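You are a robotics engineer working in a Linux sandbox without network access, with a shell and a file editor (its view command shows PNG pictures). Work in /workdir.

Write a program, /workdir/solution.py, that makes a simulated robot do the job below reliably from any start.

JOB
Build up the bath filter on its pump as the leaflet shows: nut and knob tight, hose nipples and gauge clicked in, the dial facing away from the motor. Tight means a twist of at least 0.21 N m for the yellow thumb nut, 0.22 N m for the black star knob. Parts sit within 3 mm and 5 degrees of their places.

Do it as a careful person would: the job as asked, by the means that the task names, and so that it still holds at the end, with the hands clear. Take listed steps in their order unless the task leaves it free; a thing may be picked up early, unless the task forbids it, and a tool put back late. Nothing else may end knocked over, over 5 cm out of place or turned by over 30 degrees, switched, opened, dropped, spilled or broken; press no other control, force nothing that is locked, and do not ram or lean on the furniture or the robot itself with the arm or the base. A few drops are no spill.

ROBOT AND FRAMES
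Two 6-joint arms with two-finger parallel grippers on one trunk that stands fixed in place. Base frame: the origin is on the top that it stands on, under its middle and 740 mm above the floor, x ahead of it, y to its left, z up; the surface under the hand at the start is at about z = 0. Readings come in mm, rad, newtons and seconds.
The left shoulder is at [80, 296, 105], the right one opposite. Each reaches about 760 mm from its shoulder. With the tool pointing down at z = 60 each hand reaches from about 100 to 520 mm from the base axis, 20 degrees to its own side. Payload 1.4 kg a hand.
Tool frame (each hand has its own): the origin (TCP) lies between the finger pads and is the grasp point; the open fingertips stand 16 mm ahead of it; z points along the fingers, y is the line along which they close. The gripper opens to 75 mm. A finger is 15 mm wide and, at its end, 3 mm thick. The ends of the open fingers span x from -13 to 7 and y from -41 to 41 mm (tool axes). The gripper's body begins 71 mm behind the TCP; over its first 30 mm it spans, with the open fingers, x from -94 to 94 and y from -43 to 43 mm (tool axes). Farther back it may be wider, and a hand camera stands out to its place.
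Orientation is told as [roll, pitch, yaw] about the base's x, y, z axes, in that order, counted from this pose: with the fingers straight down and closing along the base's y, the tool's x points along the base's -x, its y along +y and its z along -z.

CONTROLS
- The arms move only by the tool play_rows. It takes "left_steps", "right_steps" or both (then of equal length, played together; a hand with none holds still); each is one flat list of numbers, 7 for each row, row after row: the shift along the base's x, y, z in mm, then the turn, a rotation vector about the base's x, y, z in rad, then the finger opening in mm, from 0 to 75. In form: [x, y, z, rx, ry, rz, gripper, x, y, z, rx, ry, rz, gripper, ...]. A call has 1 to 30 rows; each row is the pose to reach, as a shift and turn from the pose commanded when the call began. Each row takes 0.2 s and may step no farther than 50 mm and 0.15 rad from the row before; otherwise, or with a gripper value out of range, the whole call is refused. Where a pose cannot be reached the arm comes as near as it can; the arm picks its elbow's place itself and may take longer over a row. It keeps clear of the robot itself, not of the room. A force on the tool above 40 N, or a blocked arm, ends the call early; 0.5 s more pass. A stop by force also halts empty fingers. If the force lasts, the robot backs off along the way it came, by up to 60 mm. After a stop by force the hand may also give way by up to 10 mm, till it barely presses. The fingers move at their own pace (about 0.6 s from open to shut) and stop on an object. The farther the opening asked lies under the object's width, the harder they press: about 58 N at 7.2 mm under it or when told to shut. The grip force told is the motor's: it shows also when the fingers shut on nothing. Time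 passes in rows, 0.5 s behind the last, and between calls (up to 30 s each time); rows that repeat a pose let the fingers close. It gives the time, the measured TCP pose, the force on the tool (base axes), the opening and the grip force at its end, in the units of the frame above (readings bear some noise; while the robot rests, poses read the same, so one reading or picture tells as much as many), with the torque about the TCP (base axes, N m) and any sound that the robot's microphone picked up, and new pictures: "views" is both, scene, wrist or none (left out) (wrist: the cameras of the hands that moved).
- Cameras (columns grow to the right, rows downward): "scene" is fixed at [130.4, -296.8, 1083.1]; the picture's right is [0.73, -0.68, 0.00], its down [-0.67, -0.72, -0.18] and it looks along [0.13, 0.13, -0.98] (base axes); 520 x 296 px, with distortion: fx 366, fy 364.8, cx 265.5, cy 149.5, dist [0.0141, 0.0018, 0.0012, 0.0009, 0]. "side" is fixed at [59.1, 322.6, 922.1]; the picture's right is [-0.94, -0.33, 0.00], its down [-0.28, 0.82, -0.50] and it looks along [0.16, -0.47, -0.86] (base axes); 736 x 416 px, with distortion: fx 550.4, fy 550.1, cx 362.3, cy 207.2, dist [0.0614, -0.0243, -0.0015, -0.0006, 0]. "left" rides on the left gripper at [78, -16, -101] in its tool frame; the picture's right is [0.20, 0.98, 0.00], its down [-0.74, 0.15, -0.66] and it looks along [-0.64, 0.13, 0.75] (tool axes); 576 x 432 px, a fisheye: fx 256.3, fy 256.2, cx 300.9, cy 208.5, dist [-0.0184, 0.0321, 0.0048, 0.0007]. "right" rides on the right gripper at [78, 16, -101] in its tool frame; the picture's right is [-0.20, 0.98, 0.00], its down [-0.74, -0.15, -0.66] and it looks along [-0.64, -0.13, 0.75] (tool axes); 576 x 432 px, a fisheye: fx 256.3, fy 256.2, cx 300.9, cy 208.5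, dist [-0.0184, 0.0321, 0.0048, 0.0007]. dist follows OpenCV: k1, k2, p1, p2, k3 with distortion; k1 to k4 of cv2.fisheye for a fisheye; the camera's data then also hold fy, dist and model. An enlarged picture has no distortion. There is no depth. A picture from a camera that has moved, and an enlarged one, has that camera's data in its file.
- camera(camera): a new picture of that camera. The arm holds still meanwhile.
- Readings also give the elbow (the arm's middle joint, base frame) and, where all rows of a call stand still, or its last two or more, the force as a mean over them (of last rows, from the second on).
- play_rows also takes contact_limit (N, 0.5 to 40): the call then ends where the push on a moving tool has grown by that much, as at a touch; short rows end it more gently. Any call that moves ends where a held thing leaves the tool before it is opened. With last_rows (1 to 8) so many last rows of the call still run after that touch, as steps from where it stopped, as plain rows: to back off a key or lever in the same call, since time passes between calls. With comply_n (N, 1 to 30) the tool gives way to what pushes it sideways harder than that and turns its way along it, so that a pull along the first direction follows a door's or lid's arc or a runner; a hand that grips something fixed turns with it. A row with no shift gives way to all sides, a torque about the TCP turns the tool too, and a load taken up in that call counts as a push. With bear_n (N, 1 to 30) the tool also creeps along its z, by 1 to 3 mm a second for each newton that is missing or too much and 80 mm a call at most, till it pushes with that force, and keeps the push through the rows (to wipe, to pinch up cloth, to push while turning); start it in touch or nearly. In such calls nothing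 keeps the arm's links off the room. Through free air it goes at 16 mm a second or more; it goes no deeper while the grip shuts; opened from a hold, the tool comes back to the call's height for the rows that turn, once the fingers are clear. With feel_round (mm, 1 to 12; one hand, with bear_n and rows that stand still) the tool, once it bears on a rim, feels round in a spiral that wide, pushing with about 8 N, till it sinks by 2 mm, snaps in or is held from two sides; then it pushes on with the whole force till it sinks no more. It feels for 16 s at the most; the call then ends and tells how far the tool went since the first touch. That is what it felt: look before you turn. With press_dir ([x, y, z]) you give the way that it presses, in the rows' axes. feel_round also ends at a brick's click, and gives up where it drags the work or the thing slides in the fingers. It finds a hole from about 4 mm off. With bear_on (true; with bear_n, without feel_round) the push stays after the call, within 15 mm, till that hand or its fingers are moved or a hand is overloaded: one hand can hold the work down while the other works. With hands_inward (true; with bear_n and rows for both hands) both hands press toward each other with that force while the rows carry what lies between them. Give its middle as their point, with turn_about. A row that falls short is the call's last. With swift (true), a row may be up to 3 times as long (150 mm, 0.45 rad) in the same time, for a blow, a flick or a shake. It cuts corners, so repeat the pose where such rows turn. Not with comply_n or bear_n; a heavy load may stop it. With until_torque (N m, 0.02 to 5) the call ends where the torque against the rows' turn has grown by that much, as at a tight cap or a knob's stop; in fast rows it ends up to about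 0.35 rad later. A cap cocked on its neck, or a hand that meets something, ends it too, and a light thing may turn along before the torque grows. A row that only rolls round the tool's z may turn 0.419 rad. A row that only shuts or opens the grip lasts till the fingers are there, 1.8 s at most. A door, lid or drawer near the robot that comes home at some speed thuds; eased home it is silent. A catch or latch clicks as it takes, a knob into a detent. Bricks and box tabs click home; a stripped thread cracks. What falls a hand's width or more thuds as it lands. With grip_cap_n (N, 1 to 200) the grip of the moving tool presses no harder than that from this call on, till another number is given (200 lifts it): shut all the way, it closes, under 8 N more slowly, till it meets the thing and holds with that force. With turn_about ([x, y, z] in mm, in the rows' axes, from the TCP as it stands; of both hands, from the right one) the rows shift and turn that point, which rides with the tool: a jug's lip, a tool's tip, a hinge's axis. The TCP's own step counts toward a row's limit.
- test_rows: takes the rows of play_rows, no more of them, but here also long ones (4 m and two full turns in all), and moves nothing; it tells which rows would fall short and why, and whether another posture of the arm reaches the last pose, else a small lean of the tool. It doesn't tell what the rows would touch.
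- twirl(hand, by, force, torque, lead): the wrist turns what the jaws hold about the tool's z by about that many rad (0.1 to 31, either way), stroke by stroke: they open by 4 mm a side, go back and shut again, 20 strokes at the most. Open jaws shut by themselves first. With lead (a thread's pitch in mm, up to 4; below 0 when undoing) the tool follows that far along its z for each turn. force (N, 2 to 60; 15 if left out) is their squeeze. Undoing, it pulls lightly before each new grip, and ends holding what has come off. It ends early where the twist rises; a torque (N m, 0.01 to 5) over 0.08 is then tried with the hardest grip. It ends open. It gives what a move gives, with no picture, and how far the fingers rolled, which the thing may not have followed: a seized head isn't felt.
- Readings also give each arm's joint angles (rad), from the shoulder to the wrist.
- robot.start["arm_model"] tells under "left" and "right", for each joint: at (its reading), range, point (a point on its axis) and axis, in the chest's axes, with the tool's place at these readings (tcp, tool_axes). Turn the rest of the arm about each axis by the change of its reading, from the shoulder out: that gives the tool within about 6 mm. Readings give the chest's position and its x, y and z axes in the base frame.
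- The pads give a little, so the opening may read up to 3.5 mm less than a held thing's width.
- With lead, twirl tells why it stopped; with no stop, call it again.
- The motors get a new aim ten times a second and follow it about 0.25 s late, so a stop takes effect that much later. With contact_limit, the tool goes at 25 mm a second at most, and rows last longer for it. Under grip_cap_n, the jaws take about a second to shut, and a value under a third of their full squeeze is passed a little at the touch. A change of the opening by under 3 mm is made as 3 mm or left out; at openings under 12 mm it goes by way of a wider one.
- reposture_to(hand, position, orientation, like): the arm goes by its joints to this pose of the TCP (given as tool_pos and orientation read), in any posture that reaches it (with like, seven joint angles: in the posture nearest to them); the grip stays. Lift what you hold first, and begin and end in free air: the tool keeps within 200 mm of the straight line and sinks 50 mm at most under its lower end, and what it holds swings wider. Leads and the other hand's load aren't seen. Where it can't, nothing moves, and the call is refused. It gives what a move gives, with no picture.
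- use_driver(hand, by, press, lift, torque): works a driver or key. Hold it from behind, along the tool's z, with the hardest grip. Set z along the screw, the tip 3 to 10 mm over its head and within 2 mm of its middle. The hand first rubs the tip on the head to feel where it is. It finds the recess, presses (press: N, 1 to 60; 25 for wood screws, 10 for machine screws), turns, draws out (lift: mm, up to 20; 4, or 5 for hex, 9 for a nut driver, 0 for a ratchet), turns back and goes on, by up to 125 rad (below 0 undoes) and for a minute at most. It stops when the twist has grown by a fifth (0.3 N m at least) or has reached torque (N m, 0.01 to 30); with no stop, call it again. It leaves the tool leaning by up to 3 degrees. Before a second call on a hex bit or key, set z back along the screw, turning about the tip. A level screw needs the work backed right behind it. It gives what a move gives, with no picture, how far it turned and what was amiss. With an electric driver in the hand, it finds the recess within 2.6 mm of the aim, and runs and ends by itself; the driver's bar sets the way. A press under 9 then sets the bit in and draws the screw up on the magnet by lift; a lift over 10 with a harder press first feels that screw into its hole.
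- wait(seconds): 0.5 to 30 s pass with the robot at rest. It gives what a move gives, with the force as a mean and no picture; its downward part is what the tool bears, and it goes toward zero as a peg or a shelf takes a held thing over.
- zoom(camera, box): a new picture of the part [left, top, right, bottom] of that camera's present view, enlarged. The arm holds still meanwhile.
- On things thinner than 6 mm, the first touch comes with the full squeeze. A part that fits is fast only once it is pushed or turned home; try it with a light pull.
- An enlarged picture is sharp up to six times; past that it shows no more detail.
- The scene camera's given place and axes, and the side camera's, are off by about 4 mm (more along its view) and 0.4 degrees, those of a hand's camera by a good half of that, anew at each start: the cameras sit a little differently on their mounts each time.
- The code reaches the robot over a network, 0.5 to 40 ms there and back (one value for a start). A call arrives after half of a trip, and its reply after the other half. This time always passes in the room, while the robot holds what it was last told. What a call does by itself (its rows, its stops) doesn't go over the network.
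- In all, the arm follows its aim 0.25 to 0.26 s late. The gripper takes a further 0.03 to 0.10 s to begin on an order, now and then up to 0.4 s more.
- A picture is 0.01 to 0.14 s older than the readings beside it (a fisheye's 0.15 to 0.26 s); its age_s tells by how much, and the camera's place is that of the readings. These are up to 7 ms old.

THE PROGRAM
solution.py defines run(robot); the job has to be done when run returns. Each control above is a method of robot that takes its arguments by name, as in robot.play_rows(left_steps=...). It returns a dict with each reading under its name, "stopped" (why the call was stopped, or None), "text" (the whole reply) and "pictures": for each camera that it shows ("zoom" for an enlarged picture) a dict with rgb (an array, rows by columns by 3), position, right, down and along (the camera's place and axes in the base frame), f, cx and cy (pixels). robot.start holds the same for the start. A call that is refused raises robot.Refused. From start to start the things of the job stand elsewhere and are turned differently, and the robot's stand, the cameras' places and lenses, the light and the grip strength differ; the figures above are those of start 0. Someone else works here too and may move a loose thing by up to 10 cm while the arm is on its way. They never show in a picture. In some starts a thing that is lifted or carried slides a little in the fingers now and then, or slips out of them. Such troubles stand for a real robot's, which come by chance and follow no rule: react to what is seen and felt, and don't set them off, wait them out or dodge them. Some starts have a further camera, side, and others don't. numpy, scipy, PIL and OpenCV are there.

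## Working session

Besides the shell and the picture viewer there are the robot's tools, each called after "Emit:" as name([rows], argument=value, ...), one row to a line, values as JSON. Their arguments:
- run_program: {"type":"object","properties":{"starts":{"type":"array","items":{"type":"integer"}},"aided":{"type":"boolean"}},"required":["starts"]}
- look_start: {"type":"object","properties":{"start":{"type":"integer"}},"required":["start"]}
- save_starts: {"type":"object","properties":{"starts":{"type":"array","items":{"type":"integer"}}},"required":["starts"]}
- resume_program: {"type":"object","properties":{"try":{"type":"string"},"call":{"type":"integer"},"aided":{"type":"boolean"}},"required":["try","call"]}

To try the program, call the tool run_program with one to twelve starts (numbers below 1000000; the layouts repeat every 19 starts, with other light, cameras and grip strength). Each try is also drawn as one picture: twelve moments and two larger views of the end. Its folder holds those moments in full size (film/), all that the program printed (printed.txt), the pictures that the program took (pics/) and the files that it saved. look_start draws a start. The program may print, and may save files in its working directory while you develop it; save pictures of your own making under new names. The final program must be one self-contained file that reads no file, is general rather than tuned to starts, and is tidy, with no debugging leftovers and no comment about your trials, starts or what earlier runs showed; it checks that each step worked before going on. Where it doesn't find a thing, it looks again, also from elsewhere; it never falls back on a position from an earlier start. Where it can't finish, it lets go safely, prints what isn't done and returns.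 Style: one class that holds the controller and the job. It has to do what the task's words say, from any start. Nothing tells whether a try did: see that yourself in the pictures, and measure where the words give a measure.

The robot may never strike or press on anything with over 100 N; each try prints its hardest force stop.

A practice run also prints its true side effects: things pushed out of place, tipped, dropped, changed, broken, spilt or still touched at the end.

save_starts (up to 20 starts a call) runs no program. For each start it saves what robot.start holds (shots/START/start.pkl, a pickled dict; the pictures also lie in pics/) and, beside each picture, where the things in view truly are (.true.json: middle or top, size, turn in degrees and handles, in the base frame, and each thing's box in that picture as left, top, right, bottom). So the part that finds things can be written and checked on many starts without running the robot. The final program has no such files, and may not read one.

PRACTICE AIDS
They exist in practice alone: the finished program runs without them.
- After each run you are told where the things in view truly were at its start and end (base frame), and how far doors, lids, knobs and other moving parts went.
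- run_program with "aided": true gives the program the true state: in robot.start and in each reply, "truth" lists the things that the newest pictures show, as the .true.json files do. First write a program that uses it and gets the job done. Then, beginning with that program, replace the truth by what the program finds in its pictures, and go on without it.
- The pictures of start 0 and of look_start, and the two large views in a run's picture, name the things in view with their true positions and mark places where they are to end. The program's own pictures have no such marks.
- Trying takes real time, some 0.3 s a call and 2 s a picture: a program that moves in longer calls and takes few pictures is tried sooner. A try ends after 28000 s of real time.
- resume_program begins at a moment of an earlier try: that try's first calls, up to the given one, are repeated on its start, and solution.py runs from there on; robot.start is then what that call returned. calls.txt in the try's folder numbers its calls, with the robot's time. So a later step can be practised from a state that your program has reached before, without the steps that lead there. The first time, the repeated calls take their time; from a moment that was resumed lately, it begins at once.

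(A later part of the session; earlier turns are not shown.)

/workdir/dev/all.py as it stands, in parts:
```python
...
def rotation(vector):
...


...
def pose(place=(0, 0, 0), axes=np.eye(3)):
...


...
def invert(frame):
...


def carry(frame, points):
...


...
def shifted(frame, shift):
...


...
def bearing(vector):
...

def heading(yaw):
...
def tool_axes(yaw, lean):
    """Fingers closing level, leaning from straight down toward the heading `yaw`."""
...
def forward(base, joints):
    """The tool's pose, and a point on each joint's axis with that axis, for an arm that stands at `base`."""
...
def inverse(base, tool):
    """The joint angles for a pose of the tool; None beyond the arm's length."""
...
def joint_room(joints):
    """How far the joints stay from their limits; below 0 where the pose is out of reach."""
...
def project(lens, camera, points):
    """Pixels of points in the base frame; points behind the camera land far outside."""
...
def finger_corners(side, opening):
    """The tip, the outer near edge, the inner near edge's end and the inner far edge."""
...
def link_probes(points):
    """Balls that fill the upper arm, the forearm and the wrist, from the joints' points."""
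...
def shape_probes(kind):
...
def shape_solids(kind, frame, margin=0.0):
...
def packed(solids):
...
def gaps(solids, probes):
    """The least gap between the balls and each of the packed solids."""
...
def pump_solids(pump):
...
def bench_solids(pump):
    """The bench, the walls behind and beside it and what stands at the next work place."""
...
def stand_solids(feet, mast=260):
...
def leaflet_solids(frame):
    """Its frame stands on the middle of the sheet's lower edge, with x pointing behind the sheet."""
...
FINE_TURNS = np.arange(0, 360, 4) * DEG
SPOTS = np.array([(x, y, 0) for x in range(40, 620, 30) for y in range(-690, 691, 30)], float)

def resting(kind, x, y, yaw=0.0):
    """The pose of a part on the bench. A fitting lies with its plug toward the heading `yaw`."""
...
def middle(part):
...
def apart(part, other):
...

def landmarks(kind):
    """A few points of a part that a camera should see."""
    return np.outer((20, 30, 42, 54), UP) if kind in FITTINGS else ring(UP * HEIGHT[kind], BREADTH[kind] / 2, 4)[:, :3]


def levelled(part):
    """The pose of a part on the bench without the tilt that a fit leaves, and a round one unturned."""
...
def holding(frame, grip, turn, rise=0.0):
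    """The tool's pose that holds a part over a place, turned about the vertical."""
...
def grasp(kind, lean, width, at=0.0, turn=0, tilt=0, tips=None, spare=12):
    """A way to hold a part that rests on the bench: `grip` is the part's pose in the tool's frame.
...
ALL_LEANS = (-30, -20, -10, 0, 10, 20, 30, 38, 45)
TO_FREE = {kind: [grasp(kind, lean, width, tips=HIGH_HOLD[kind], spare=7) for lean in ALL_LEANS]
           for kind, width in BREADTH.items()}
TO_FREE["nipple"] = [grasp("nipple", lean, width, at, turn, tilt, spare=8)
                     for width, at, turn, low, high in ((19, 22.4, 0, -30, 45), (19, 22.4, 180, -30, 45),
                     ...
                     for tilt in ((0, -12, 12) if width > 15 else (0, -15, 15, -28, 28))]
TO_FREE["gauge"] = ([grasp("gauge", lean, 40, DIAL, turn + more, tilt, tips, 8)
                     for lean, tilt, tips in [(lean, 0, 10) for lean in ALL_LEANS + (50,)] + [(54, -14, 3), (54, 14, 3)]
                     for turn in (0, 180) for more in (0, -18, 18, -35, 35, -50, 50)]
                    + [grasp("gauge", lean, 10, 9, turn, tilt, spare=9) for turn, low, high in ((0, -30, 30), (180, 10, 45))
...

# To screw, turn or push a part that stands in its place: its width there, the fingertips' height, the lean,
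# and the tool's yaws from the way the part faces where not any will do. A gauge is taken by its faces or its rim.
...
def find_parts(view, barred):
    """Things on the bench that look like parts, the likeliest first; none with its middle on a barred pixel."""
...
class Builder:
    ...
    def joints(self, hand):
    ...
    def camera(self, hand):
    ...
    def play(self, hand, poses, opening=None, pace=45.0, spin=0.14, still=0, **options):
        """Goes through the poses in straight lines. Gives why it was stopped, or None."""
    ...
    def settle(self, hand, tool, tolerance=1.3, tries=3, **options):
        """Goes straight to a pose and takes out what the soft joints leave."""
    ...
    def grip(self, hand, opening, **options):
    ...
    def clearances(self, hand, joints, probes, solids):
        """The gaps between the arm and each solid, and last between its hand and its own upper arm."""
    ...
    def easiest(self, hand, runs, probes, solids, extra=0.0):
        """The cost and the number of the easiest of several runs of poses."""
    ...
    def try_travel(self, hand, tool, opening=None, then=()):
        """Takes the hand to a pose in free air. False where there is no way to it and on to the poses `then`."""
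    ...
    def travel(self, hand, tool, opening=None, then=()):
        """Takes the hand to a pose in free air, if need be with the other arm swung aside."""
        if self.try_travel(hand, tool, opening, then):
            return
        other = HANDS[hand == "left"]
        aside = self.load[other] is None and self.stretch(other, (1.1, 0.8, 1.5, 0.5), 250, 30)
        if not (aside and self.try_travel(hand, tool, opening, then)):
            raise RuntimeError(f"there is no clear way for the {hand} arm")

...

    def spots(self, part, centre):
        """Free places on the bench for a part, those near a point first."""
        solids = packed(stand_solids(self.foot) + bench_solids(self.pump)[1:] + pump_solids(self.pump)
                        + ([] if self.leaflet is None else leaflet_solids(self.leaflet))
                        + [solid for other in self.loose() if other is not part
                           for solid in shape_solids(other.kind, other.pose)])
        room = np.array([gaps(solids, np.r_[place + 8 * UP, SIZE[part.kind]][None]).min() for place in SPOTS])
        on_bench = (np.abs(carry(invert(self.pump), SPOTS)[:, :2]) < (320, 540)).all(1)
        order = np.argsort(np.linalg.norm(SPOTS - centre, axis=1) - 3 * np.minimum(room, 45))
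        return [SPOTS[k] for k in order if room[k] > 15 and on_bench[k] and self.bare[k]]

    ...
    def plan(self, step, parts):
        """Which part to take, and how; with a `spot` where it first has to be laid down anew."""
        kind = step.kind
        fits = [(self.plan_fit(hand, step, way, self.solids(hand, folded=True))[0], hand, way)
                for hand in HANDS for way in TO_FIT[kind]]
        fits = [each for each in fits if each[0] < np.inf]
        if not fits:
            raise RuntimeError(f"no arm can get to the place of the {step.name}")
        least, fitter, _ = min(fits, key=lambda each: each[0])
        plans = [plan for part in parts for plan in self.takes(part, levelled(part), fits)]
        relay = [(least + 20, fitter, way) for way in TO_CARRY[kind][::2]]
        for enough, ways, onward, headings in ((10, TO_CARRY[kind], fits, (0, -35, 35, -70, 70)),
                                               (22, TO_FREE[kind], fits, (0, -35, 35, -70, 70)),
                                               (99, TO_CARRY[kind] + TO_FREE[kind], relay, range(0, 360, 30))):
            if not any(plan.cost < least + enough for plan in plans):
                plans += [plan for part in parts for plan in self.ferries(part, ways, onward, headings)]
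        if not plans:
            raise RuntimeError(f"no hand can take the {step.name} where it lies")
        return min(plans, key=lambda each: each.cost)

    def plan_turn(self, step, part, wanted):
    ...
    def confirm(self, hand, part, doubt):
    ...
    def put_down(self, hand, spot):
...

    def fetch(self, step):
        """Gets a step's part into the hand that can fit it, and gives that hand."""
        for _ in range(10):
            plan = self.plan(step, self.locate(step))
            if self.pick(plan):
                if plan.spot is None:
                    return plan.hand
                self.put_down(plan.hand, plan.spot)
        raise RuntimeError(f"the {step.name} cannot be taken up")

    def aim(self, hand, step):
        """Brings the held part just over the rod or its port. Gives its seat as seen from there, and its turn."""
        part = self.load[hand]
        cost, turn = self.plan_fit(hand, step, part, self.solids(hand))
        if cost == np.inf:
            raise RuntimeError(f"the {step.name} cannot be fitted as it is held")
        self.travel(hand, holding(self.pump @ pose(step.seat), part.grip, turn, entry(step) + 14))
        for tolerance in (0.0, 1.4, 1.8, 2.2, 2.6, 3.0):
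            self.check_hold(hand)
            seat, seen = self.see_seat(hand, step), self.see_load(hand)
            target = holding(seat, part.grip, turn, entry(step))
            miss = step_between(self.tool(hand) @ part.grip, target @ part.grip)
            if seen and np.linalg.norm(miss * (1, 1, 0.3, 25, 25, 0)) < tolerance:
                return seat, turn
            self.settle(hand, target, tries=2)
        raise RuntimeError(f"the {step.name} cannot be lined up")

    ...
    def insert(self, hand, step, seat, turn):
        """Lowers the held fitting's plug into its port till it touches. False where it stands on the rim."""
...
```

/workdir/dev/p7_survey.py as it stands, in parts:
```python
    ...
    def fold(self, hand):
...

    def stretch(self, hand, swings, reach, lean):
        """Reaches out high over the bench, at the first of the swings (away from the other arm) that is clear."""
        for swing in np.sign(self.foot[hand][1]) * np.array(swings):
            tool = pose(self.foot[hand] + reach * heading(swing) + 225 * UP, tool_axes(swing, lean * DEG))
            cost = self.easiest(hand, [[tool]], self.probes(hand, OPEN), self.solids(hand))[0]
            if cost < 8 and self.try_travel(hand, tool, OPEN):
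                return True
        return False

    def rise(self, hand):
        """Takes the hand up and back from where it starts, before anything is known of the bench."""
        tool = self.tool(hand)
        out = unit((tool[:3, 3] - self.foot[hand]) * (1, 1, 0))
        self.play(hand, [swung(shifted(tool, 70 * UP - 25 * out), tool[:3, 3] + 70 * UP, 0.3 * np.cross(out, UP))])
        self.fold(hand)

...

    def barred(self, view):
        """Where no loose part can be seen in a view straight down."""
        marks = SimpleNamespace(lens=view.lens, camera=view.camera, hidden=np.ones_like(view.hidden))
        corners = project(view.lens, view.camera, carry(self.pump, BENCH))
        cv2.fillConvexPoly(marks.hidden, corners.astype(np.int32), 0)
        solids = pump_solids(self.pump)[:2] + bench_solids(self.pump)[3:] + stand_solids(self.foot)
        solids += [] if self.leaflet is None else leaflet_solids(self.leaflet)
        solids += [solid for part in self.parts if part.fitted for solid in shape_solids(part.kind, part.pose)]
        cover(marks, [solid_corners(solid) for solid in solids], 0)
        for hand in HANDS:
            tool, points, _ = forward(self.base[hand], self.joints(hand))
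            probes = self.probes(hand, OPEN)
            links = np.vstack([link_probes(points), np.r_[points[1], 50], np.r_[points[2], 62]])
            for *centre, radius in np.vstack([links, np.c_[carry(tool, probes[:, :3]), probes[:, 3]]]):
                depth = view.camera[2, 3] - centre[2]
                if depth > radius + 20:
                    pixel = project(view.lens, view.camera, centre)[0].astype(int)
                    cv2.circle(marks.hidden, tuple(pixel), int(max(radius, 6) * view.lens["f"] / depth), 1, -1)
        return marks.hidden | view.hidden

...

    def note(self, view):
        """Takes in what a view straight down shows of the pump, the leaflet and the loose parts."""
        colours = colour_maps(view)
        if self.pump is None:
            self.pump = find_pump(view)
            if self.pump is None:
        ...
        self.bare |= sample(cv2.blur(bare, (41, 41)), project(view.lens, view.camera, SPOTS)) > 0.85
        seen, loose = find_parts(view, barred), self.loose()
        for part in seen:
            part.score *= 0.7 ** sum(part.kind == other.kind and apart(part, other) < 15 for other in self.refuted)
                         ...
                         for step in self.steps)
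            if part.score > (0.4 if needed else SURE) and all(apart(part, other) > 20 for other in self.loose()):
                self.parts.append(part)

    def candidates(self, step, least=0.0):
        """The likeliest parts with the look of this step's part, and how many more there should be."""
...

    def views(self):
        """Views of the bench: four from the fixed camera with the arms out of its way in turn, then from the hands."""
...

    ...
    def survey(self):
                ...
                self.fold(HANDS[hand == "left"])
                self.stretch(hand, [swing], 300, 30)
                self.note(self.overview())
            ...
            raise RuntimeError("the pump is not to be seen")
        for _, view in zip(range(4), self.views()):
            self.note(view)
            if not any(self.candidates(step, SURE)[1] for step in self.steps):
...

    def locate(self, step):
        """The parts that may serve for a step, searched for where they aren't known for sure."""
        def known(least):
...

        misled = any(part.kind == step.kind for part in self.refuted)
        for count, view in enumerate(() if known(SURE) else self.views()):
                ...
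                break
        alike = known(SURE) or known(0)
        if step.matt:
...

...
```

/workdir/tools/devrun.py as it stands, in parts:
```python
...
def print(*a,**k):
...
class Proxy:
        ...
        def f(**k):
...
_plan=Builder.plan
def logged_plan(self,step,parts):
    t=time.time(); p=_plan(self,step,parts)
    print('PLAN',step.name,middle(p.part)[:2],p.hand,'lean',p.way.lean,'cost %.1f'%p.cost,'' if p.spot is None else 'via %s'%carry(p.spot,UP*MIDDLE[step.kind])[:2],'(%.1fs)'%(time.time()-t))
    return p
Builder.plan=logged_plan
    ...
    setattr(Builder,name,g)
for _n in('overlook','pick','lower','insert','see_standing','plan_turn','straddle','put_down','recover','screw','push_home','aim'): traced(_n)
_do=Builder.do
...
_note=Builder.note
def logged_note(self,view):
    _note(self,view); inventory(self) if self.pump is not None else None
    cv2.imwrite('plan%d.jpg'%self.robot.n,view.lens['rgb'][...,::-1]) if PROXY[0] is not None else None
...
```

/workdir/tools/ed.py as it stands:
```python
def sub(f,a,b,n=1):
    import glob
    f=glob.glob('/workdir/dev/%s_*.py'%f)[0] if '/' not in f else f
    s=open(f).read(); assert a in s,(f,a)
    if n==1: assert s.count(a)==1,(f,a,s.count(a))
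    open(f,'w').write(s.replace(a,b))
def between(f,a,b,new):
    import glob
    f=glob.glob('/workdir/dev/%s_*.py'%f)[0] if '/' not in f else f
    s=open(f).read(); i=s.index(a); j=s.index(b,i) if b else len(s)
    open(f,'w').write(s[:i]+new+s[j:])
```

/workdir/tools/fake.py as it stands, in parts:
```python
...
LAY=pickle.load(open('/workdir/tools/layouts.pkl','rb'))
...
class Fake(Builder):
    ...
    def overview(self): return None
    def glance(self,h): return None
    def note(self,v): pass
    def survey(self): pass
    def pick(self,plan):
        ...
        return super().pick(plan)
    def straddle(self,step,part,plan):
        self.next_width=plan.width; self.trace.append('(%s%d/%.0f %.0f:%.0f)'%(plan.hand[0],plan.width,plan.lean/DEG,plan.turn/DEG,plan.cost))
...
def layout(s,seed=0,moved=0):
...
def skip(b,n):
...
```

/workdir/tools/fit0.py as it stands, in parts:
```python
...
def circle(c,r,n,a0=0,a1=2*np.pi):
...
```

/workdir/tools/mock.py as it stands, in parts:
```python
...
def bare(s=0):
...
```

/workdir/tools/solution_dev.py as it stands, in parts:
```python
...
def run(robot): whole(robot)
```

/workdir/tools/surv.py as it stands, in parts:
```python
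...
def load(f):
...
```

View /workdir/view/a.png

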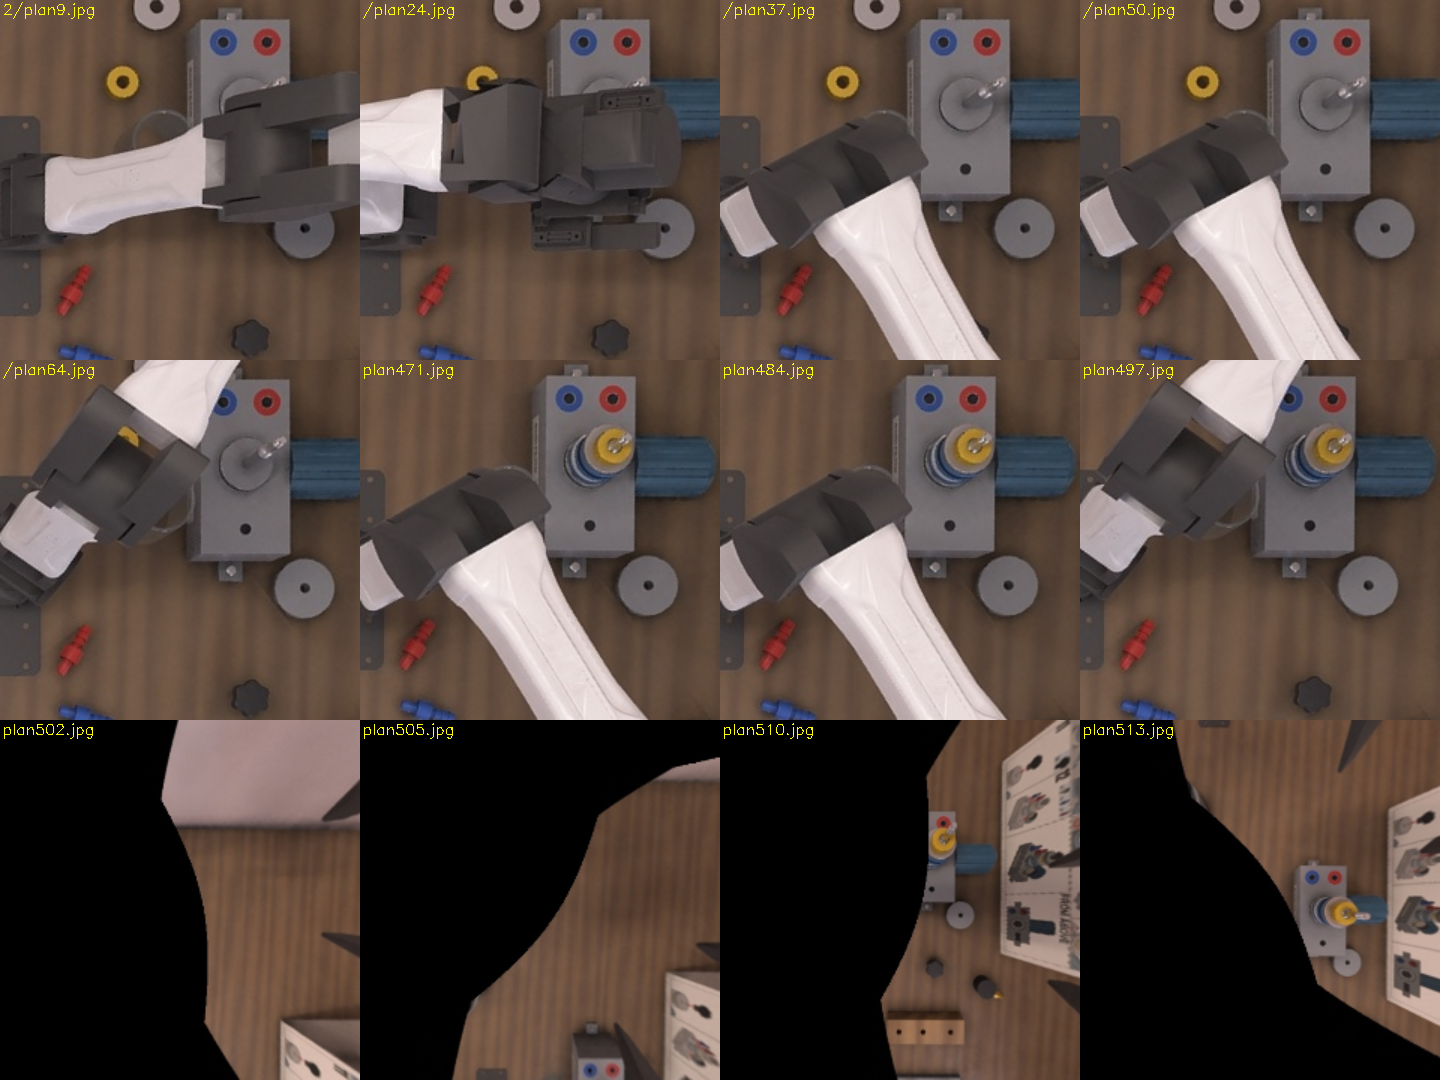

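```bash
cd /workdir && python - <<'E'
import sys; sys.path.insert(0,'tools')
from ed import *
between('p7','    def stretch(','    def rise(','''    def aloft(self, hand, swing, reach, lean, turn=0.0):
        """A pose high over the bench. The swing and the turn count away from the other arm."""
        swing, turn = np.sign(self.foot[hand][1]) * np.array([swing, turn])
        return pose(self.foot[hand] + reach * heading(swing) + (165 + 2 * lean) * UP, tool_axes(swing + turn, lean * DEG))

    def stretch(self, hand, tools):
        """Goes to the first of these poses that has room round it. False where none has."""
        probes, solids = self.probes(hand, OPEN), self.solids(hand)
        return any(self.easiest(hand, [[tool]], probes, solids)[0] < 8 and self.try_travel(hand, tool, OPEN)
                   for tool in tools)

''')
between('p7','        for hand in HANDS:\n            tool, points, _ = forward(self.base[hand], self.joints(hand))','        return marks.hidden | view.hidden','''        for hand in HANDS:
            for *centre, radius in self.shadow(hand, self.joints(hand), view.camera[:3, 3]):
                pixel = project(view.lens, view.camera, centre)[0].astype(int)
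                cv2.circle(marks.hidden, tuple(pixel), int(radius / PLAN_STEP), 1, -1)
''')
sub('p7','''    def barred(self, view):''','''    def shadow(self, hand, joints, eye):
        """Circles (x, y, z, radius) on the bench that the arm hides from an eye."""
        tool, points, _ = forward(self.base[hand], joints)
        probes = self.probes(hand, OPEN)
        balls = np.vstack([link_probes(points), np.r_[points[1], 50], np.r_[points[2], 62],
                           np.c_[carry(tool, probes[:, :3]), np.maximum(probes[:, 3], 6)]])
        balls = balls[balls[:, 2] + balls[:, 3] + 20 < eye[2]]
        return (balls - np.r_[eye, 0]) * eye[2] / (eye[2] - balls[:, 2:3]) + np.r_[eye, 0]

    def shaded(self, hand, tool):
        """The spots that the arm hides from the fixed camera, or nearly hides, with its tool in this pose."""
        circles = self.shadow(hand, inverse(self.base[hand], tool), self.lens["scene"]["position"])
        return (np.linalg.norm(SPOTS[:, None] - circles[:, :3], axis=2) < circles[:, 3] + 45).any(1)

    def barred(self, view):''')
between('p7','    def views(self):','    def glance(','''    def overviews(self):
        """Views from the fixed camera: with folded arms, and then with the arms off what they have hidden so far."""
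        hidden = (np.abs(carry(invert(self.pump), SPOTS)[:, :2]) < (380, 600)).all(1)
        for hand in HANDS:
            self.fold(hand)
        for _ in range(5):
            still = hidden & np.any([self.shaded(hand, self.tool(hand)) for hand in HANDS], 0)
            if still.sum() == hidden.sum():
                return
            yield self.overview()
            hidden = still
            for hand in HANDS:
                tools = [self.aloft(hand, swing, reach, lean) for swing in np.linspace(-1.4, 1.4, 9)
                         for reach, lean in ((170, 30), (330, 30), (480, 45))]
                now, *counts = (hidden[self.shaded(hand, tool)].sum() for tool in [self.tool(hand)] + tools)
                self.stretch(hand, [tools[k] for k in np.argsort(counts) if counts[k] < now])

    def glances(self):
        """Views from the hands' cameras, all round each arm."""
        for hand in HANDS:
            for swing, turn in ((0, 0), (-0.8, 0), (-0.8, 1.2), (-1.5, 0), (0.8, -1.2), (0.8, 0), (1.5, 0)):
                self.use(hand)
                if self.stretch(hand, [self.aloft(hand, swing, 230, lean, turn) for lean in (10, 15, 22)]):
                    yield self.glance(hand)

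''')
sub('p7','self.stretch(hand, [swing], 300, 30)','self.stretch(hand, [self.aloft(hand, swing, 300, 30)])')
sub('p7','''        for _, view in zip(range(4), self.views()):
            self.note(view)''','''        for view in self.overviews():
            self.note(view)''')
sub('p5','''        aside = self.load[other] is None and self.stretch(other, (1.1, 0.8, 1.5, 0.5), 250, 30)
        if not (aside and self.try_travel(hand, tool, opening, then)):''','''        aside = [self.aloft(other, swing, 250, 30) for swing in (1.1, 0.8, 1.5, 0.5) if self.load[other] is None]
        if not (self.stretch(other, aside) and self.try_travel(hand, tool, opening, then)):''')
between('p7','        misled = any(','        alike = known(SURE) or known(0)','''        for view in () if known(SURE) else self.overviews():
            self.note(view)
            if known(SURE):
                break
        else:
            misled = any(part.kind == step.kind for part in self.refuted)
            for view in self.glances() if not known(SURE) and (misled or self.candidates(step)[1]) else ():
                self.note(view, [step.kind])
                if known(SURE):
                    break
''')
sub('p7','''    def note(self, view):
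        """Takes in what a view straight down shows of the pump, the leaflet and the loose parts."""''','''    def note(self, view, kinds=tuple(FACES)):
        """Takes in what a view straight down shows of the pump, the leaflet and the loose parts of these kinds."""''')
sub('p7','''        seen, loose = find_parts(view, barred), self.loose()
''','''        seen = [part for part in find_parts(view, barred) if part.kind in kinds]
        loose = [part for part in self.loose() if part.kind in kinds]
''')
sub('p7','''            if part.score > (0.4 if needed else SURE) and all(apart(part, other) > 20 for other in self.loose()):
''','''            if part.score > (0.4 if needed else SURE) and not any(overlap(part, other) for other in self.loose()):
''')
sub('p4','''def landmarks(kind):''','''def overlap(part, other):
    return apart(part, other) < 0.42 * (SIZE[part.kind] + SIZE[other.kind])


def landmarks(kind):''')
sub('p4','for x in range(40, 620, 30) for y in range(-690, 691, 30)','for x in range(-140, 760, 30) for y in range(-750, 751, 30)')
sub('/workdir/tools/devrun.py','def logged_note(self,view):\n    _note(self,view);','def logged_note(self,view,*a):\n    _note(self,view,*a);')
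sub('/workdir/tools/fake.py','def note(self,v): pass','def note(self,v,*a): pass')
E
cat > tools/t_cover.py <<'E'
from fake import *
for s in map(int,sys.argv[1:]):
    b=layout(s); t=time.time(); out=[]
    hid=(np.abs(carry(invert(b.pump), SPOTS)[:, :2]) < (380, 600)).all(1)
    for v in b.overviews():
        hid=hid&np.any([b.shaded(h,b.tool(h)) for h in HANDS],0)
        far=np.min([np.linalg.norm(SPOTS-f,axis=1) for f in b.foot.values()],0)>100
        out.append('%d/%d '%(hid.sum(),(hid&far).sum())+' '.join('%d,%d'%tuple(b.tool(h)[:2,3]) for h in HANDS))
    b.calibrated=set(HANDS); g=sum(1 for v in b.glances())
    builtins.print(s,np.round(b.lens['scene']['position']),' | '.join(out),'glances',g,'t %.0f cpu %.0f'%(b.state['t'],time.time()-t))
E
export OMP_NUM_THREADS=1 OPENBLAS_NUM_THREADS=1; cd tools; python t_cover.py 0 1 3 4 7 8 12 14
```

```text
0 [ 130. -297. 1083.] 184/127 209,300 209,-300 | 86/37 88,467 141,-773 | 70/23 427,-9 510,-135 | 66/23 219,358 298,116 | 65/23 219,358 510,-464 glances 6 t 62 cpu 12
1 [-136.  304. 1161.] 185/124 209,300 209,-300 | 83/38 298,716 141,-773 | 56/15 298,-116 219,-358 | 55/14 298,-116 390,-300 glances 8 t 56 cpu 8
3 [-212.  169. 1098.] 224/165 209,300 209,-300 | 85/41 298,-116 141,-773 | 51/12 141,773 390,-300 | 49/12 390,300 390,-300 glances 8 t 60 cpu 9
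4 [ 216.   98. 1516.] 228/163 209,300 209,-300 | 101/44 298,-116 141,-773 | 67/11 116,-25 427,9 | 56/2 540,300 298,116 | 55/2 219,358 298,116 glances 6 t 54 cpu 14
7 [ 404. -368. 1163.] 126/76 209,300 209,-300 | 52/11 540,300 141,-773 | 44/5 116,-25 510,-135 glances 6 t 42 cpu 8
8 [ -78.  188. 1479.] 182/119 209,300 209,-300 | 80/32 298,-116 141,-773 | 54/10 298,716 298,116 glances 8 t 61 cpu 8
12 [ -96.  -56. 1130.] 236/175 209,300 209,-300 | 104/52 390,300 298,116 | 65/18 116,-25 141,-773 | 61/15 219,358 141,-773 glances 6 t 53 cpu 36
14 [ -93. -324. 1447.] 182/119 209,300 209,-300 | 77/24 390,300 141,-773 | 55/9 219,358 298,116 | 54/8 116,-25 298,116 glances 6 t 54 cpu 44
```

```bash
cd /workdir/tools && cat > t_far.py <<'E'
from fake import *
b=layout(7); skip(b,10); h='left'
part=[p for p in b.loose() if p.kind=='gauge'][0]
print=builtins.print
print(middle(part),np.degrees(bearing(-part.pose[:3,2])),b.leaflet[:3,3],np.degrees(bearing(b.leaflet[:3,0])),b.pump[:3,3])
solids=b.solids(h,part,folded=True); res=[]
for lean in range(46,60,2):
  for tilt in (0,-8,8,-14,14,-20,20):
    for tips in (8,10,12):
      best=None
      for turn in range(20,100,5):
        w=grasp('gauge',lean,40,DIAL,turn,tilt,tips,8); T=holding(levelled(part),w.grip,0)
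        q=inverse(b.base[h],T)
        if q is None: continue
        c=b.clearances(h,q,b.probes(h,w.gape),solids)
        zs=[carry(T,finger_corners(s,40))[:,2].min() for s in (-1,1)]
        r=(q[2],turn,c.min(),c.argmin(),joint_room(q),zs)
        if c.min()>0 and (best is None or r>best): best=r
      if best: print(lean,tilt,tips,'elbow %.2f turn %d clear %.1f (%d) room %.2f'%best[:5],np.round(best[5],1))
E
export OMP_NUM_THREADS=1; python t_far.py
```

```text
[768. 232.  10.] -59.99999999999999 [416.23 243.24   0.  ] 86.0 [350.  33.   0.]
50 -20 8 elbow 0.42 turn 85 clear 0.4 (18) room 0.38 [17.2  2.6]
50 -20 10 elbow 0.42 turn 85 clear 0.4 (18) room 0.38 [17.2  2.6]
50 -20 12 elbow 0.42 turn 85 clear 0.4 (18) room 0.38 [18.7  4.1]
52 -20 8 elbow 0.62 turn 80 clear 5.5 (18) room 0.58 [17.2  2.6]
52 -20 10 elbow 0.62 turn 80 clear 5.5 (18) room 0.58 [17.2  2.6]
52 -20 12 elbow 0.62 turn 80 clear 5.5 (18) room 0.58 [18.7  4.1]
54 -8 8 elbow 0.50 turn 65 clear 1.1 (18) room 0.46 [10.8  4.8]
54 -8 10 elbow 0.50 turn 65 clear 0.9 (18) room 0.46 [12.8  6.8]
54 -8 12 elbow 0.49 turn 65 clear 0.8 (18) room 0.45 [14.8  8.8]
54 -14 8 elbow 0.62 turn 70 clear 3.8 (18) room 0.58 [12.9  2.5]
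54 -14 10 elbow 0.61 turn 70 clear 3.8 (18) room 0.57 [14.8  4.5]
54 -14 12 elbow 0.61 turn 70 clear 3.8 (18) room 0.57 [16.8  6.4]
54 -20 8 elbow 0.73 turn 80 clear 6.2 (6) room 0.69 [17.2  2.6]
54 -20 10 elbow 0.73 turn 80 clear 6.2 (6) room 0.69 [17.2  2.6]
54 -20 12 elbow 0.73 turn 80 clear 7.7 (6) room 0.69 [18.7  4.1]
56 -8 12 elbow 0.66 turn 65 clear 1.7 (6) room 0.62 [14.8  8.8]
56 -14 10 elbow 0.74 turn 70 clear 1.3 (6) room 0.70 [14.8  4.5]
56 -14 12 elbow 0.73 turn 70 clear 3.3 (6) room 0.69 [16.8  6.4]
56 -20 8 elbow 0.83 turn 75 clear 0.1 (18) room 0.79 [17.2  2.6]
56 -20 10 elbow 0.83 turn 75 clear 0.1 (18) room 0.79 [17.2  2.6]
56 -20 12 elbow 0.82 turn 75 clear 0.3 (18) room 0.78 [18.7  4.1]
```

```bash
cd /workdir/tools && cat > t_dist.py <<'E'
from fake import *
print=builtins.print
print(sorted(LAY) if isinstance(LAY,dict) else len(LAY))
import collections
D=collections.defaultdict(list); rs=[]; near=[]; sep=[]
for s in LAY:
    pump,leaf,W=LAY[s]; b=layout(s)
    print(s,np.round(pump[:2,3]),round(np.degrees(bearing(pump[:3,0]))),'leaf',np.round((invert(pump)@leaf)[:2,3]),round(np.degrees(bearing((invert(pump)@leaf)[:3,0]))),end=' | ')
    for k,(name,kind,c,hd) in enumerate(W):
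        D[name].append(carry(invert(pump),np.r_[c[:2],0])[:2]); rs.append((round(min(np.hypot(c[0]-f[0],c[1]-f[1]) for f in b.foot.values())),s,name))
        p=b.parts[k]; pr=shape_probes(kind); pr=np.c_[carry(p.pose,pr[:,:3]),0*pr[:,3]]
        near.append((round(gaps(packed(pump_solids(pump)),pr).min()),round(gaps(packed(stand_solids(b.foot)),pr).min()),round(gaps(packed(bench_solids(pump)[1:]+leaflet_solids(leaf)),pr).min()),s,name))
        sep.append(min((round(apart(p,o)),kind,o.kind) for o in b.parts if o is not p))
print()
for n,v in D.items(): v=np.array(v); print(n,len(v),v.min(0).round(),v.max(0).round(),v.mean(0).round(),v.std(0).round())
print(sorted(rs)[::-1][:12]); print(sorted(rs)[:8])
for i in range(3): print(sorted(near,key=lambda e:e[i])[:8])
print(sorted(sep)[:30:2])
E
export OMP_NUM_THREADS=1; python t_dist.py
```

```text
[0, 1, 2, 3, 4, 5, 6, 7, 8, 9, 10, 11, 12, 13, 14, 16]
0 [271. -82.] 45 leaf [184. -74.] -4 | 1 [333. 150.] 0 leaf [184. 112.] 0 | 2 [ 283. -200.] 0 leaf [202.  18.] 1 | 3 [280. 197.] 1 leaf [182.  23.] -2 | 4 [ 233. -200.] 0 leaf [185. -54.] -1 | 5 [ 283. -200.] 0 leaf [190.   3.] 3 | 6 [ 333. -200.] 0 leaf [200. -25.] -1 | 7 [350.  33.] 90 leaf [210. -66.] -4 | 8 [333. 150.] 0 leaf [200.  91.] 2 | 9 [ 333. -200.] 0 leaf [186. -50.] -1 | 10 [333. 150.] 0 leaf [216.  10.] -1 | 11 [ 283. -200.] 0 leaf [166. 104.] -9 | 12 [ 283. -200.] 0 leaf [195.  22.] 2 | 13 [333. 150.] 0 leaf [196.  -2.] 0 | 14 [ 283. -200.] 0 leaf [165.  14.] 0 | 16 [233. 150.] 1 leaf [187.  25.] 1 | 
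blue grid 48 [-208.  -63.] [158. 416.] [-45. 186.] [104. 123.]
white disc 16 [-233.   97.] [137. 451.] [-21. 271.] [117. 105.]
carbon disc 16 [-93. -70.] [198. 458.] [ 14. 203.] [ 87. 122.]
steel plate 16 [-264.  -12.] [144. 323.] [-47. 188.] [107.  92.]
sleeve 16 [-128. -244.] [139.  97.] [ 23. -83.] [86. 84.]
lid 16 [-231. -373.] [232.   6.] [ -22. -186.] [128.  87.]
nut 16 [-211. -396.] [143. 157.] [-26. -52.] [119. 154.]
knob 16 [-224. -339.] [ 94. 110.] [ -92. -149.] [ 85. 104.]
red nipple 16 [-250. -425.] [133. -65.] [ -44. -195.] [130.  96.]
blue nipple 16 [-247. -336.] [184. -21.] [ -45. -161.] [103.  88.]
gauge 16 [-190. -428.] [244. -55.] [  13. -289.] [145. 118.]
[(711, 7, 'gauge'), (649, 0, 'lid'), (595, 7, 'lid'), (531, 7, 'blue nipple'), (515, 12, 'gauge'), (501, 9, 'blue grid'), (484, 10, 'sleeve'), (483, 1, 'lid'), (461, 1, 'blue grid'), (455, 13, 'gauge'), (453, 2, 'blue nipple'), (449, 1, 'sleeve')]
[(93, 2, 'nut'), (99, 10, 'blue grid'), (99, 14, 'red nipple'), (103, 13, 'nut'), (105, 16, 'steel plate'), (112, 6, 'lid'), (114, 4, 'blue nipple'), (118, 10, 'white disc')]
[(-2, 288, 94, 7, 'knob'), (-1, 83, 212, 3, 'sleeve'), (2, 308, 94, 8, 'sleeve'), (3, 181, 251, 10, 'blue nipple'), (3, 140, 231, 13, 'sleeve'), (4, 197, 85, 4, 'blue grid'), (4, 306, 90, 10, 'gauge'), (4, 169, 191, 13, 'blue grid')]
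[(183, 6, 105, 2, 'lid'), (156, 9, 307, 3, 'steel plate'), (296, 9, 231, 5, 'white disc'), (56, 10, 275, 16, 'sleeve'), (146, 12, 123, 5, 'red nipple'), (118, 12, 147, 14, 'red nipple'), (137, 17, 130, 16, 'knob'), (153, 19, 346, 16, 'nut')]
[(293, 236, 3, 2, 'gauge'), (303, 232, 13, 6, 'gauge'), (159, 258, 17, 0, 'gauge'), (204, 236, 19, 16, 'gauge'), (235, 277, 21, 4, 'gauge'), (305, 262, 22, 8, 'red nipple'), (158, 305, 22, 13, 'lid'), (314, 67, 23, 8, 'gauge')]
[(61, 'disc', 'gauge'), (63, 'knob', 'nipple'), (66, 'knob', 'nipple'), (67, 'nipple', 'nipple'), (69, 'gauge', 'nipple'), (73, 'knob', 'nipple'), (73, 'nipple', 'nipple'), (73, 'nut', 'sleeve'), (77, 'disc', 'nut'), (79, 'disc', 'disc'), (79, 'disc', 'disc'), (80, 'disc', 'nut'), (80, 'nut', 'disc'), (81, 'nipple', 'nipple'), (82, 'knob', 'lid')]
```

```bash
cd /workdir && python - <<'E'
import sys; sys.path.insert(0,'tools')
from ed import *
sub('p6','''    def spots(self, part, centre):
        """Free places on the bench for a part, those near a point first."""
        solids = packed(stand_solids(self.foot) + bench_solids(self.pump)[1:] + pump_solids(self.pump)
                        + ([] if self.leaflet is None else leaflet_solids(self.leaflet))
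                        + [solid for other in self.loose() if other is not part
                           for solid in shape_solids(other.kind, other.pose)])
''','''    def neighbours(self, part):
        """All that stands on the bench beside a part."""
        return packed(stand_solids(self.foot) + bench_solids(self.pump)[1:] + pump_solids(self.pump)
                      + ([] if self.leaflet is None else leaflet_solids(self.leaflet))
                      + [solid for other in self.loose() if other is not part
                         for solid in shape_solids(other.kind, other.pose)])

    def spots(self, part, centre):
        """Free places on the bench for a part, those near a point first."""
        solids = self.neighbours(part)
''')
sub('p6','''        if not plans:
            raise RuntimeError(f"no hand can take the {step.name} where it lies")
        return min(plans, key=lambda each: each.cost)
''','''        for plan in plans:
            plan.cost -= least
        return min(plans, key=lambda each: each.cost, default=None)

    def outlets(self, part):
        """The free ways along the bench to places where a part is easy to take, each with its cost."""
        frame, solids, distances = levelled(part), self.neighbours(part), np.arange(0, 136, 15)
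        points = carry(frame, shape_probes(part.kind)[:, :3])
        options = [(0.0, hand, way) for hand in HANDS for way in TO_CARRY[part.kind] if way.lean in (0, 30, 45)]
        for way in map(heading, TURNS[::3]):
            room = np.array([gaps(solids, np.c_[points + far * way, 0 * points[:, 0]]).min() for far in distances])
            free = np.minimum.accumulate(room) > min(room[0], 8) - 1
            for far in distances[free][3::3]:
                takes = self.takes(part, shifted(frame, far * way), options)
                if takes and takes[0].cost < 20:
                    yield takes[0].cost + far / 6, way
                    break

    def plan_shove(self, part):
        """How the shut fingertips can push or rake a flat part out of a tight or far place, or None."""
        frame, plans = levelled(part), []
        centre = carry(frame, UP * ANCHOR.get(part.kind, 0)) * (1, 1, 0) + UP * SHOVE_AT[part.kind]
        itself = packed(shape_solids(part.kind, frame, CLEAR + 2))
        for cost, way in self.outlets(part):
            for hand in HANDS:
                probes, runs = self.probes(hand, 0), []
                for axes in rotation(UP * bearing(centre - self.foot[hand])) @ SHOVING_AXES:
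                    tips = carry(pose(axes=axes), np.vstack([finger_corners(side, 0)[[0, 1, 5]] for side in (-1, 1)]))
                    place = centre - np.r_[tips.mean(0)[:2], tips[:, 2].min()]
                    for tool in (pose(place - back * way, axes) for back in range(15, 64, 4)):
                        if gaps(itself, np.c_[carry(tool, probes[:, :3]), probes[:, 3]]).min() > 3:
                            runs.append([shifted(tool, 30 * UP + 6 * way), tool, shifted(tool, SHOVE * way)])
                            break
                more, best = self.easiest(hand, runs, probes, self.solids(hand, part, folded=True))
                if more < np.inf:
                    plans.append(SimpleNamespace(cost=cost + more, hand=hand, run=runs[best], way=way))
        return min(plans, key=lambda each: each.cost, default=None)
''')
sub('p4','''# To screw, turn or push a part''','''# To shove a flat part that no hand can take: how far, the fingertips' height, and the tool's axes as seen from the
# arm's foot. Rolled on its side, the hand can lean farther and so reach behind a far part.

SHOVE = 55
SHOVE_AT = {"disc": 2.5, "nut": 6, "lid": 7, "nipple": 6, "gauge": 11}
SHOVING_AXES = np.array([tool_axes(turn * DEG, lean * DEG) @ rotation(UP * roll * DEG)
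                         for turn in (0, -12, 12, -45, 45, -90, 90)
                         for lean, roll in [(lean, 0) for lean in (-15, 0, 15, 30, 45)]
                         + [(lean, roll) for lean in (44, 50, 56) for roll in (-90, 90)]])

# To screw, turn or push a part''')
between('p8','    def fetch(self, step):','    def aim(','''    def shove(self, part):
        """Pushes a part some way along the bench toward a better place. False where that can't be done."""
        plan = self.plan_shove(part) if part.kind in SHOVE_AT else None
        if plan is None:
            return False
        hand = plan.hand
        self.use(hand)
        self.fold(hand)
        self.grip(hand, 0, grip_cap_n=25)
        plan.run = [invert(levelled(part)) @ tool for tool in plan.run]
        frame = levelled(part)
        if self.try_travel(hand, frame @ plan.run[0], then=[frame @ tool for tool in plan.run[1:]]):
            frame = shifted(frame, -middle(part))
            self.confirm(hand, part, 6)
            above, behind, end = (shifted(frame, middle(part)) @ tool for tool in plan.run)
            if not (self.settle(hand, above) or self.settle(hand, behind, pace=10)):
                self.play(hand, [end], pace=5, still=2)
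                part.pose = shifted(part.pose, (SHOVE - 10) * plan.way)
            self.play(hand, [shifted(self.tool(hand), 35 * UP - 10 * plan.way)], pace=15)
            self.fold(hand)
            self.note(self.overview())
        return True

    def fetch(self, step):
        """Gets a step's part into the hand that can fit it, and gives that hand."""
        for _ in range(10):
            parts = self.locate(step)
            plan = self.plan(step, parts)
            if (plan is None or plan.cost > 2 * TIGHT) and self.shove(parts[0]):
                continue
            if plan is None:
                break
            if self.pick(plan):
                if plan.spot is None:
                    return plan.hand
                self.put_down(plan.hand, plan.spot)
        raise RuntimeError(f"the {step.name} cannot be taken up")

''')
between('p8','        plan.run = [invert(','            if not (self.settle(hand, above)','''        if self.try_travel(hand, plan.run[0], then=plan.run[1:]):
            self.confirm(hand, part, 6)
            above, behind, end = (shifted(tool, middle(part) - plan.middle) for tool in plan.run)
''')
sub('p6','''plans.append(SimpleNamespace(cost=cost + more, hand=hand, run=runs[best], way=way))''','''plans.append(SimpleNamespace(cost=cost + more, hand=hand, run=runs[best], way=way,
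                                                 middle=middle(part)))''')
sub('p4','''TO_FREE = {kind: [grasp(kind, lean, width, tips=HIGH_HOLD[kind], spare=7) for lean in ALL_LEANS]
''','''TO_FREE = {kind: [grasp(kind, lean, width, tips=HIGH_HOLD[kind], spare=7)
                  for lean in ALL_LEANS + (51, 57) * (kind in ("sleeve", "knob"))]
''')
sub('p4','''TO_FREE["gauge"] = ([grasp("gauge", lean, 40, DIAL, turn + more, tilt, tips, 8)
                     for lean, tilt, tips in [(lean, 0, 10) for lean in ALL_LEANS + (50,)] + [(54, -14, 3), (54, 14, 3)]
''','''TO_FREE["gauge"] = ([grasp("gauge", lean, 40, DIAL, turn + more, 0, 10, 8) for lean in ALL_LEANS
''')
sub('/workdir/tools/devrun.py',"p=_plan(self,step,parts)\n","p=_plan(self,step,parts)\n    if p is None: print('PLAN none',step.name); return p\n")
sub('/workdir/tools/devrun.py',"'push_home','aim')","'push_home','aim','shove')")
sub('/workdir/tools/fake.py',"    def straddle(self","""    def plan_shove(self,part):
        t=time.time(); p=super().plan_shove(part); self.next_width=0
        self.trace.append('[shove %s %d,%d '%(part.kind,*middle(part)[:2])+('none' if p is None else '%s way %d dip %d cost %.0f'%(p.hand[0],np.degrees(bearing(p.way)),np.degrees(np.arccos(-p.run[0][2,2])),p.cost))+' %.0fs]'%(time.time()-t)); return p
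    def straddle(self""")
E
cat > tools/rand.py <<'E'
"""Random layouts like the real ones, on the kinematic stand-in."""
from fake import *
import fake
def make(seed):
    rng=np.random.default_rng(seed); keys=list(LAY)+[0,7,0,7]; s=keys[rng.integers(len(keys))]; pump,_,W0=LAY[s]
    o=keys[rng.integers(len(keys))]; leaf=pump@invert(LAY[o][0])@LAY[o][1]
    b=bare(s); W=[]; placed=[]
    P,S,B=packed(pump_solids(pump)),packed(stand_solids(b.foot)),packed(bench_solids(pump)[1:]+leaflet_solids(leaf))
    for name,kind,c,hd in W0:
        while True:
            y=rng.uniform(-70,460) if kind=='disc' else rng.uniform(-430,-50) if kind=='gauge' else rng.uniform(-400,100)
            c=carry(pump,(rng.uniform(-260,240),y,0)); hd=rng.uniform(-np.pi,np.pi)
            fr=resting(kind,c[0],c[1],hd if kind in FITTINGS else 0); pr=shape_probes(kind); pr=np.c_[carry(fr,pr[:,:3]),0*pr[:,3]]
            r=min(np.hypot(*(c-f)[:2]) for f in b.foot.values())
            local=carry(invert(leaf),c)
            if r>712 or r<92 or gaps(P,pr).min()<2 or gaps(S,pr).min()<6 or gaps(B,pr).min()<6 or (local[0]>-20 and abs(local[1])<230): continue
            if any(np.linalg.norm((c-q)[:2])<max(61,1.15*(R[kind]+R[k])+12) for q,k in placed): continue
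            break
        placed.append((c,kind)); W.append((name,kind,c,hd))
    return s,(pump,leaf,W)
R={'disc':23,'nut':16,'sleeve':30,'lid':30,'knob':18,'nipple':27,'gauge':33}
def build(seed):
    s,L=make(seed); keep=LAY[s]; LAY[s]=L; b=layout(s,seed+1); LAY[s]=keep; return s,b
if __name__=='__main__':
    for seed in range(int(sys.argv[1]),int(sys.argv[2])):
        s,b=build(seed); t0=time.time()
        lib.print=lambda *a:b.trace.append('<<%s>>'%a[0])
        b.build()
        odd=[t for t in b.trace if t[0] in '<[']
        builtins.print(seed,'L%d'%s,'OK' if not b.steps else 'FAIL',' '.join(odd)[:500],'| max',max([float(t.split(':')[1].rstrip(')')) for t in b.trace if t[0] in 'lr(']+[0]),'t=%.0f cpu %.0f'%(b.state['t'],time.time()-t0),flush=True)
E
export OMP_NUM_THREADS=1 OPENBLAS_NUM_THREADS=1; cd tools; (timeout 500 python fake.py 10 1 7 & timeout 500 python fake.py 10 2 7; wait)
```

```text
7 [shove gauge 768,232 none 1s] <<gauge: the gauge cannot be taken up>> [shove gauge 768,232 none 2s] <<gauge: the gauge cannot be taken up>> [shove gauge 768,232 none 1s] <<gauge: the gauge cannot be taken up>> [shove gauge 768,232 none 1s] <<gauge: the gauge cannot be taken up>> [shove gauge 768,232 none 2s] <<gauge: the gauge cannot be taken up>> [shove gauge 768,232 none 2s] <<gauge: the gauge cannot be taken up>> <<Not done: gauge, blue nipple, red nipple (the gauge cannot be taken up)>> | t=0 calls 0 cpu 21
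7 [shove gauge 768,232 none 1s] <<gauge: the gauge cannot be taken up>> [shove gauge 768,232 none 1s] <<gauge: the gauge cannot be taken up>> [shove gauge 768,232 none 1s] <<gauge: the gauge cannot be taken up>> [shove gauge 768,232 none 2s] <<gauge: the gauge cannot be taken up>> [shove gauge 768,232 none 1s] <<gauge: the gauge cannot be taken up>> [shove gauge 768,232 none 1s] <<gauge: the gauge cannot be taken up>> <<Not done: gauge, blue nipple, red nipple (the gauge cannot be taken up)>> | t=0 calls 0 cpu 21
```

```bash
cd /workdir/tools && cat > t_far.py <<'E'
from fake import *
b=layout(7); skip(b,10); h='left'
part=[p for p in b.loose() if p.kind=='gauge'][0]
print=builtins.print
print([(round(c,1),round(np.degrees(bearing(w)))) for c,w in b.outlets(part)])
frame=levelled(part); options = [(0.0, hand, way) for hand in HANDS for way in TO_CARRY[part.kind]]
for a in range(150,271,15):
    print(a,[ (lambda t:'%d:%.0f'%(t[0].way.lean,t[0].cost) if t else '-')(b.takes(part,shifted(frame,far*heading(a*DEG)),options)) for far in (45,90,135,180,225)])
centre = carry(frame, UP * ANCHOR.get(part.kind, 0)) * (1, 1, 0) + UP * SHOVE_AT[part.kind]
itself = packed(shape_solids(part.kind, frame, CLEAR + 2)); probes=b.probes(h,0); solids=b.solids(h,part,folded=True)
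for a in (180,210,240):
  way=heading(a*DEG)
  for k,axes in enumerate(rotation(UP * bearing(centre - b.foot[h])) @ SHOVING_AXES[:33]):
    if k%11<5: continue
    tips = carry(pose(axes=axes), np.vstack([finger_corners(side, 0)[[0, 1, 5]] for side in (-1, 1)]))
    place = centre - np.r_[tips.mean(0)[:2], tips[:, 2].min()]
    for back in range(15,64,4):
        tool=pose(place - back * way, axes)
        if gaps(itself, np.c_[carry(tool, probes[:, :3]), probes[:, 3]]).min() > 3:
            o=[]
            for T in [shifted(tool, 30 * UP + 6 * way), tool, shifted(tool, SHOVE * way)]:
                q=inverse(b.base[h],T)
                if q is None: o.append('far'); continue
                c=b.clearances(h,q,probes,solids); o.append('e%.2f room %.2f c%.0f(%d)'%(q[2],joint_room(q),c.min(),c.argmin()))
            print(a,k//11,k%11,back,o); break
E
export OMP_NUM_THREADS=1; python t_far.py
```

```text
[]
150 ['-', '-', '-', '-', '-']
165 ['-', '-', '-', '-', '-']
180 ['-', '-', '-', '-', '-']
195 ['-', '-', '-', '-', '15:4']
210 ['-', '-', '-', '38:3', '30:36']
225 ['-', '-', '45:5', '45:2', '38:3']
240 ['-', '-', '-', '-', '45:10']
255 ['-', '-', '-', '-', '-']
270 ['-', '-', '-', '-', '-']
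180 0 5 43 ['far', 'far', 'e0.67 room 0.54 c-37(18)']
180 0 6 43 ['far', 'far', 'e0.67 room 0.55 c5(18)']
180 0 7 51 ['far', 'far', 'e0.87 room 0.54 c-44(18)']
180 0 8 51 ['far', 'far', 'e0.87 room 0.54 c8(18)']
180 1 5 43 ['far', 'far', 'far']
180 1 6 43 ['far', 'far', 'e0.80 room 0.36 c16(6)']
180 1 7 51 ['far', 'far', 'e0.60 room 0.56 c-54(18)']
180 1 8 55 ['far', 'far', 'e0.92 room 0.37 c12(18)']
180 2 5 43 ['far', 'far', 'e0.80 room 0.36 c-13(18)']
180 2 6 43 ['far', 'far', 'far']
180 2 7 55 ['far', 'far', 'e0.92 room 0.37 c-18(18)']
180 2 8 55 ['far', 'far', 'e0.49 room 0.45 c-7(18)']
210 0 5 43 ['far', 'far', 'e0.64 room 0.54 c-32(18)']
210 0 6 51 ['far', 'far', 'e0.46 room 0.42 c13(18)']
210 0 7 47 ['far', 'far', 'e0.90 room 0.53 c-40(18)']
210 0 8 63 ['far', 'far', 'e0.73 room 0.53 c16(6)']
210 0 9 55 ['far', 'far', 'e1.03 room 0.53 c-52(18)']
210 1 5 39 ['far', 'far', 'far']
210 1 6 55 ['far', 'far', 'e0.60 room 0.36 c10(18)']
210 1 7 43 ['far', 'far', 'e0.72 room 0.68 c-48(18)']
210 1 9 43 ['far', 'far', 'e0.96 room 0.68 c-59(18)']
210 2 5 43 ['far', 'far', 'e0.77 room 0.35 c-8(18)']
210 2 6 47 ['far', 'far', 'far']
210 2 7 51 ['far', 'far', 'e0.96 room 0.37 c-16(18)']
210 2 8 55 ['far', 'far', 'e0.49 room 0.45 c-7(18)']
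210 2 9 63 ['far', 'far', 'e1.05 room 0.39 c-27(18)']
240 0 5 35 ['far', 'far', 'e0.63 room 0.52 c-22(18)']
240 0 6 55 ['far', 'far', 'far']
240 0 7 35 ['e0.37 room 0.33 c-38(18)', 'e0.46 room 0.42 c-57(18)', 'e0.94 room 0.52 c-29(18)']
240 0 8 63 ['far', 'far', 'e0.78 room 0.53 c16(6)']
240 0 9 35 ['e0.81 room 0.56 c-48(18)', 'e0.82 room 0.56 c-60(18)', 'e1.13 room 0.51 c-36(18)']
240 1 5 31 ['far', 'far', 'far']
240 1 6 51 ['far', 'far', 'e0.63 room 0.36 c13(18)']
240 1 7 31 ['far', 'far', 'e0.76 room 0.68 c-47(18)']
240 1 8 55 ['e0.44 room 0.32 c-12(18)', 'e0.51 room 0.31 c-28(18)', 'e0.92 room 0.37 c12(18)']
240 1 9 31 ['e0.49 room 0.45 c-57(18)', 'e0.51 room 0.47 c-63(18)', 'e0.99 room 0.66 c-58(18)']
240 1 10 55 ['e0.83 room 0.34 c-22(18)', 'e0.84 room 0.33 c-41(18)', 'e1.11 room 0.38 c2(18)']
240 2 5 39 ['far', 'far', 'e0.73 room 0.34 c-1(18)']
240 2 6 55 ['far', 'far', 'far']
240 2 7 39 ['e0.61 room 0.40 c-30(18)', 'e0.65 room 0.41 c-40(18)', 'e0.99 room 0.35 c-10(18)']
240 2 9 39 ['e0.91 room 0.41 c-35(18)', 'e0.92 room 0.42 c-51(18)', 'e1.17 room 0.37 c-19(18)']
```

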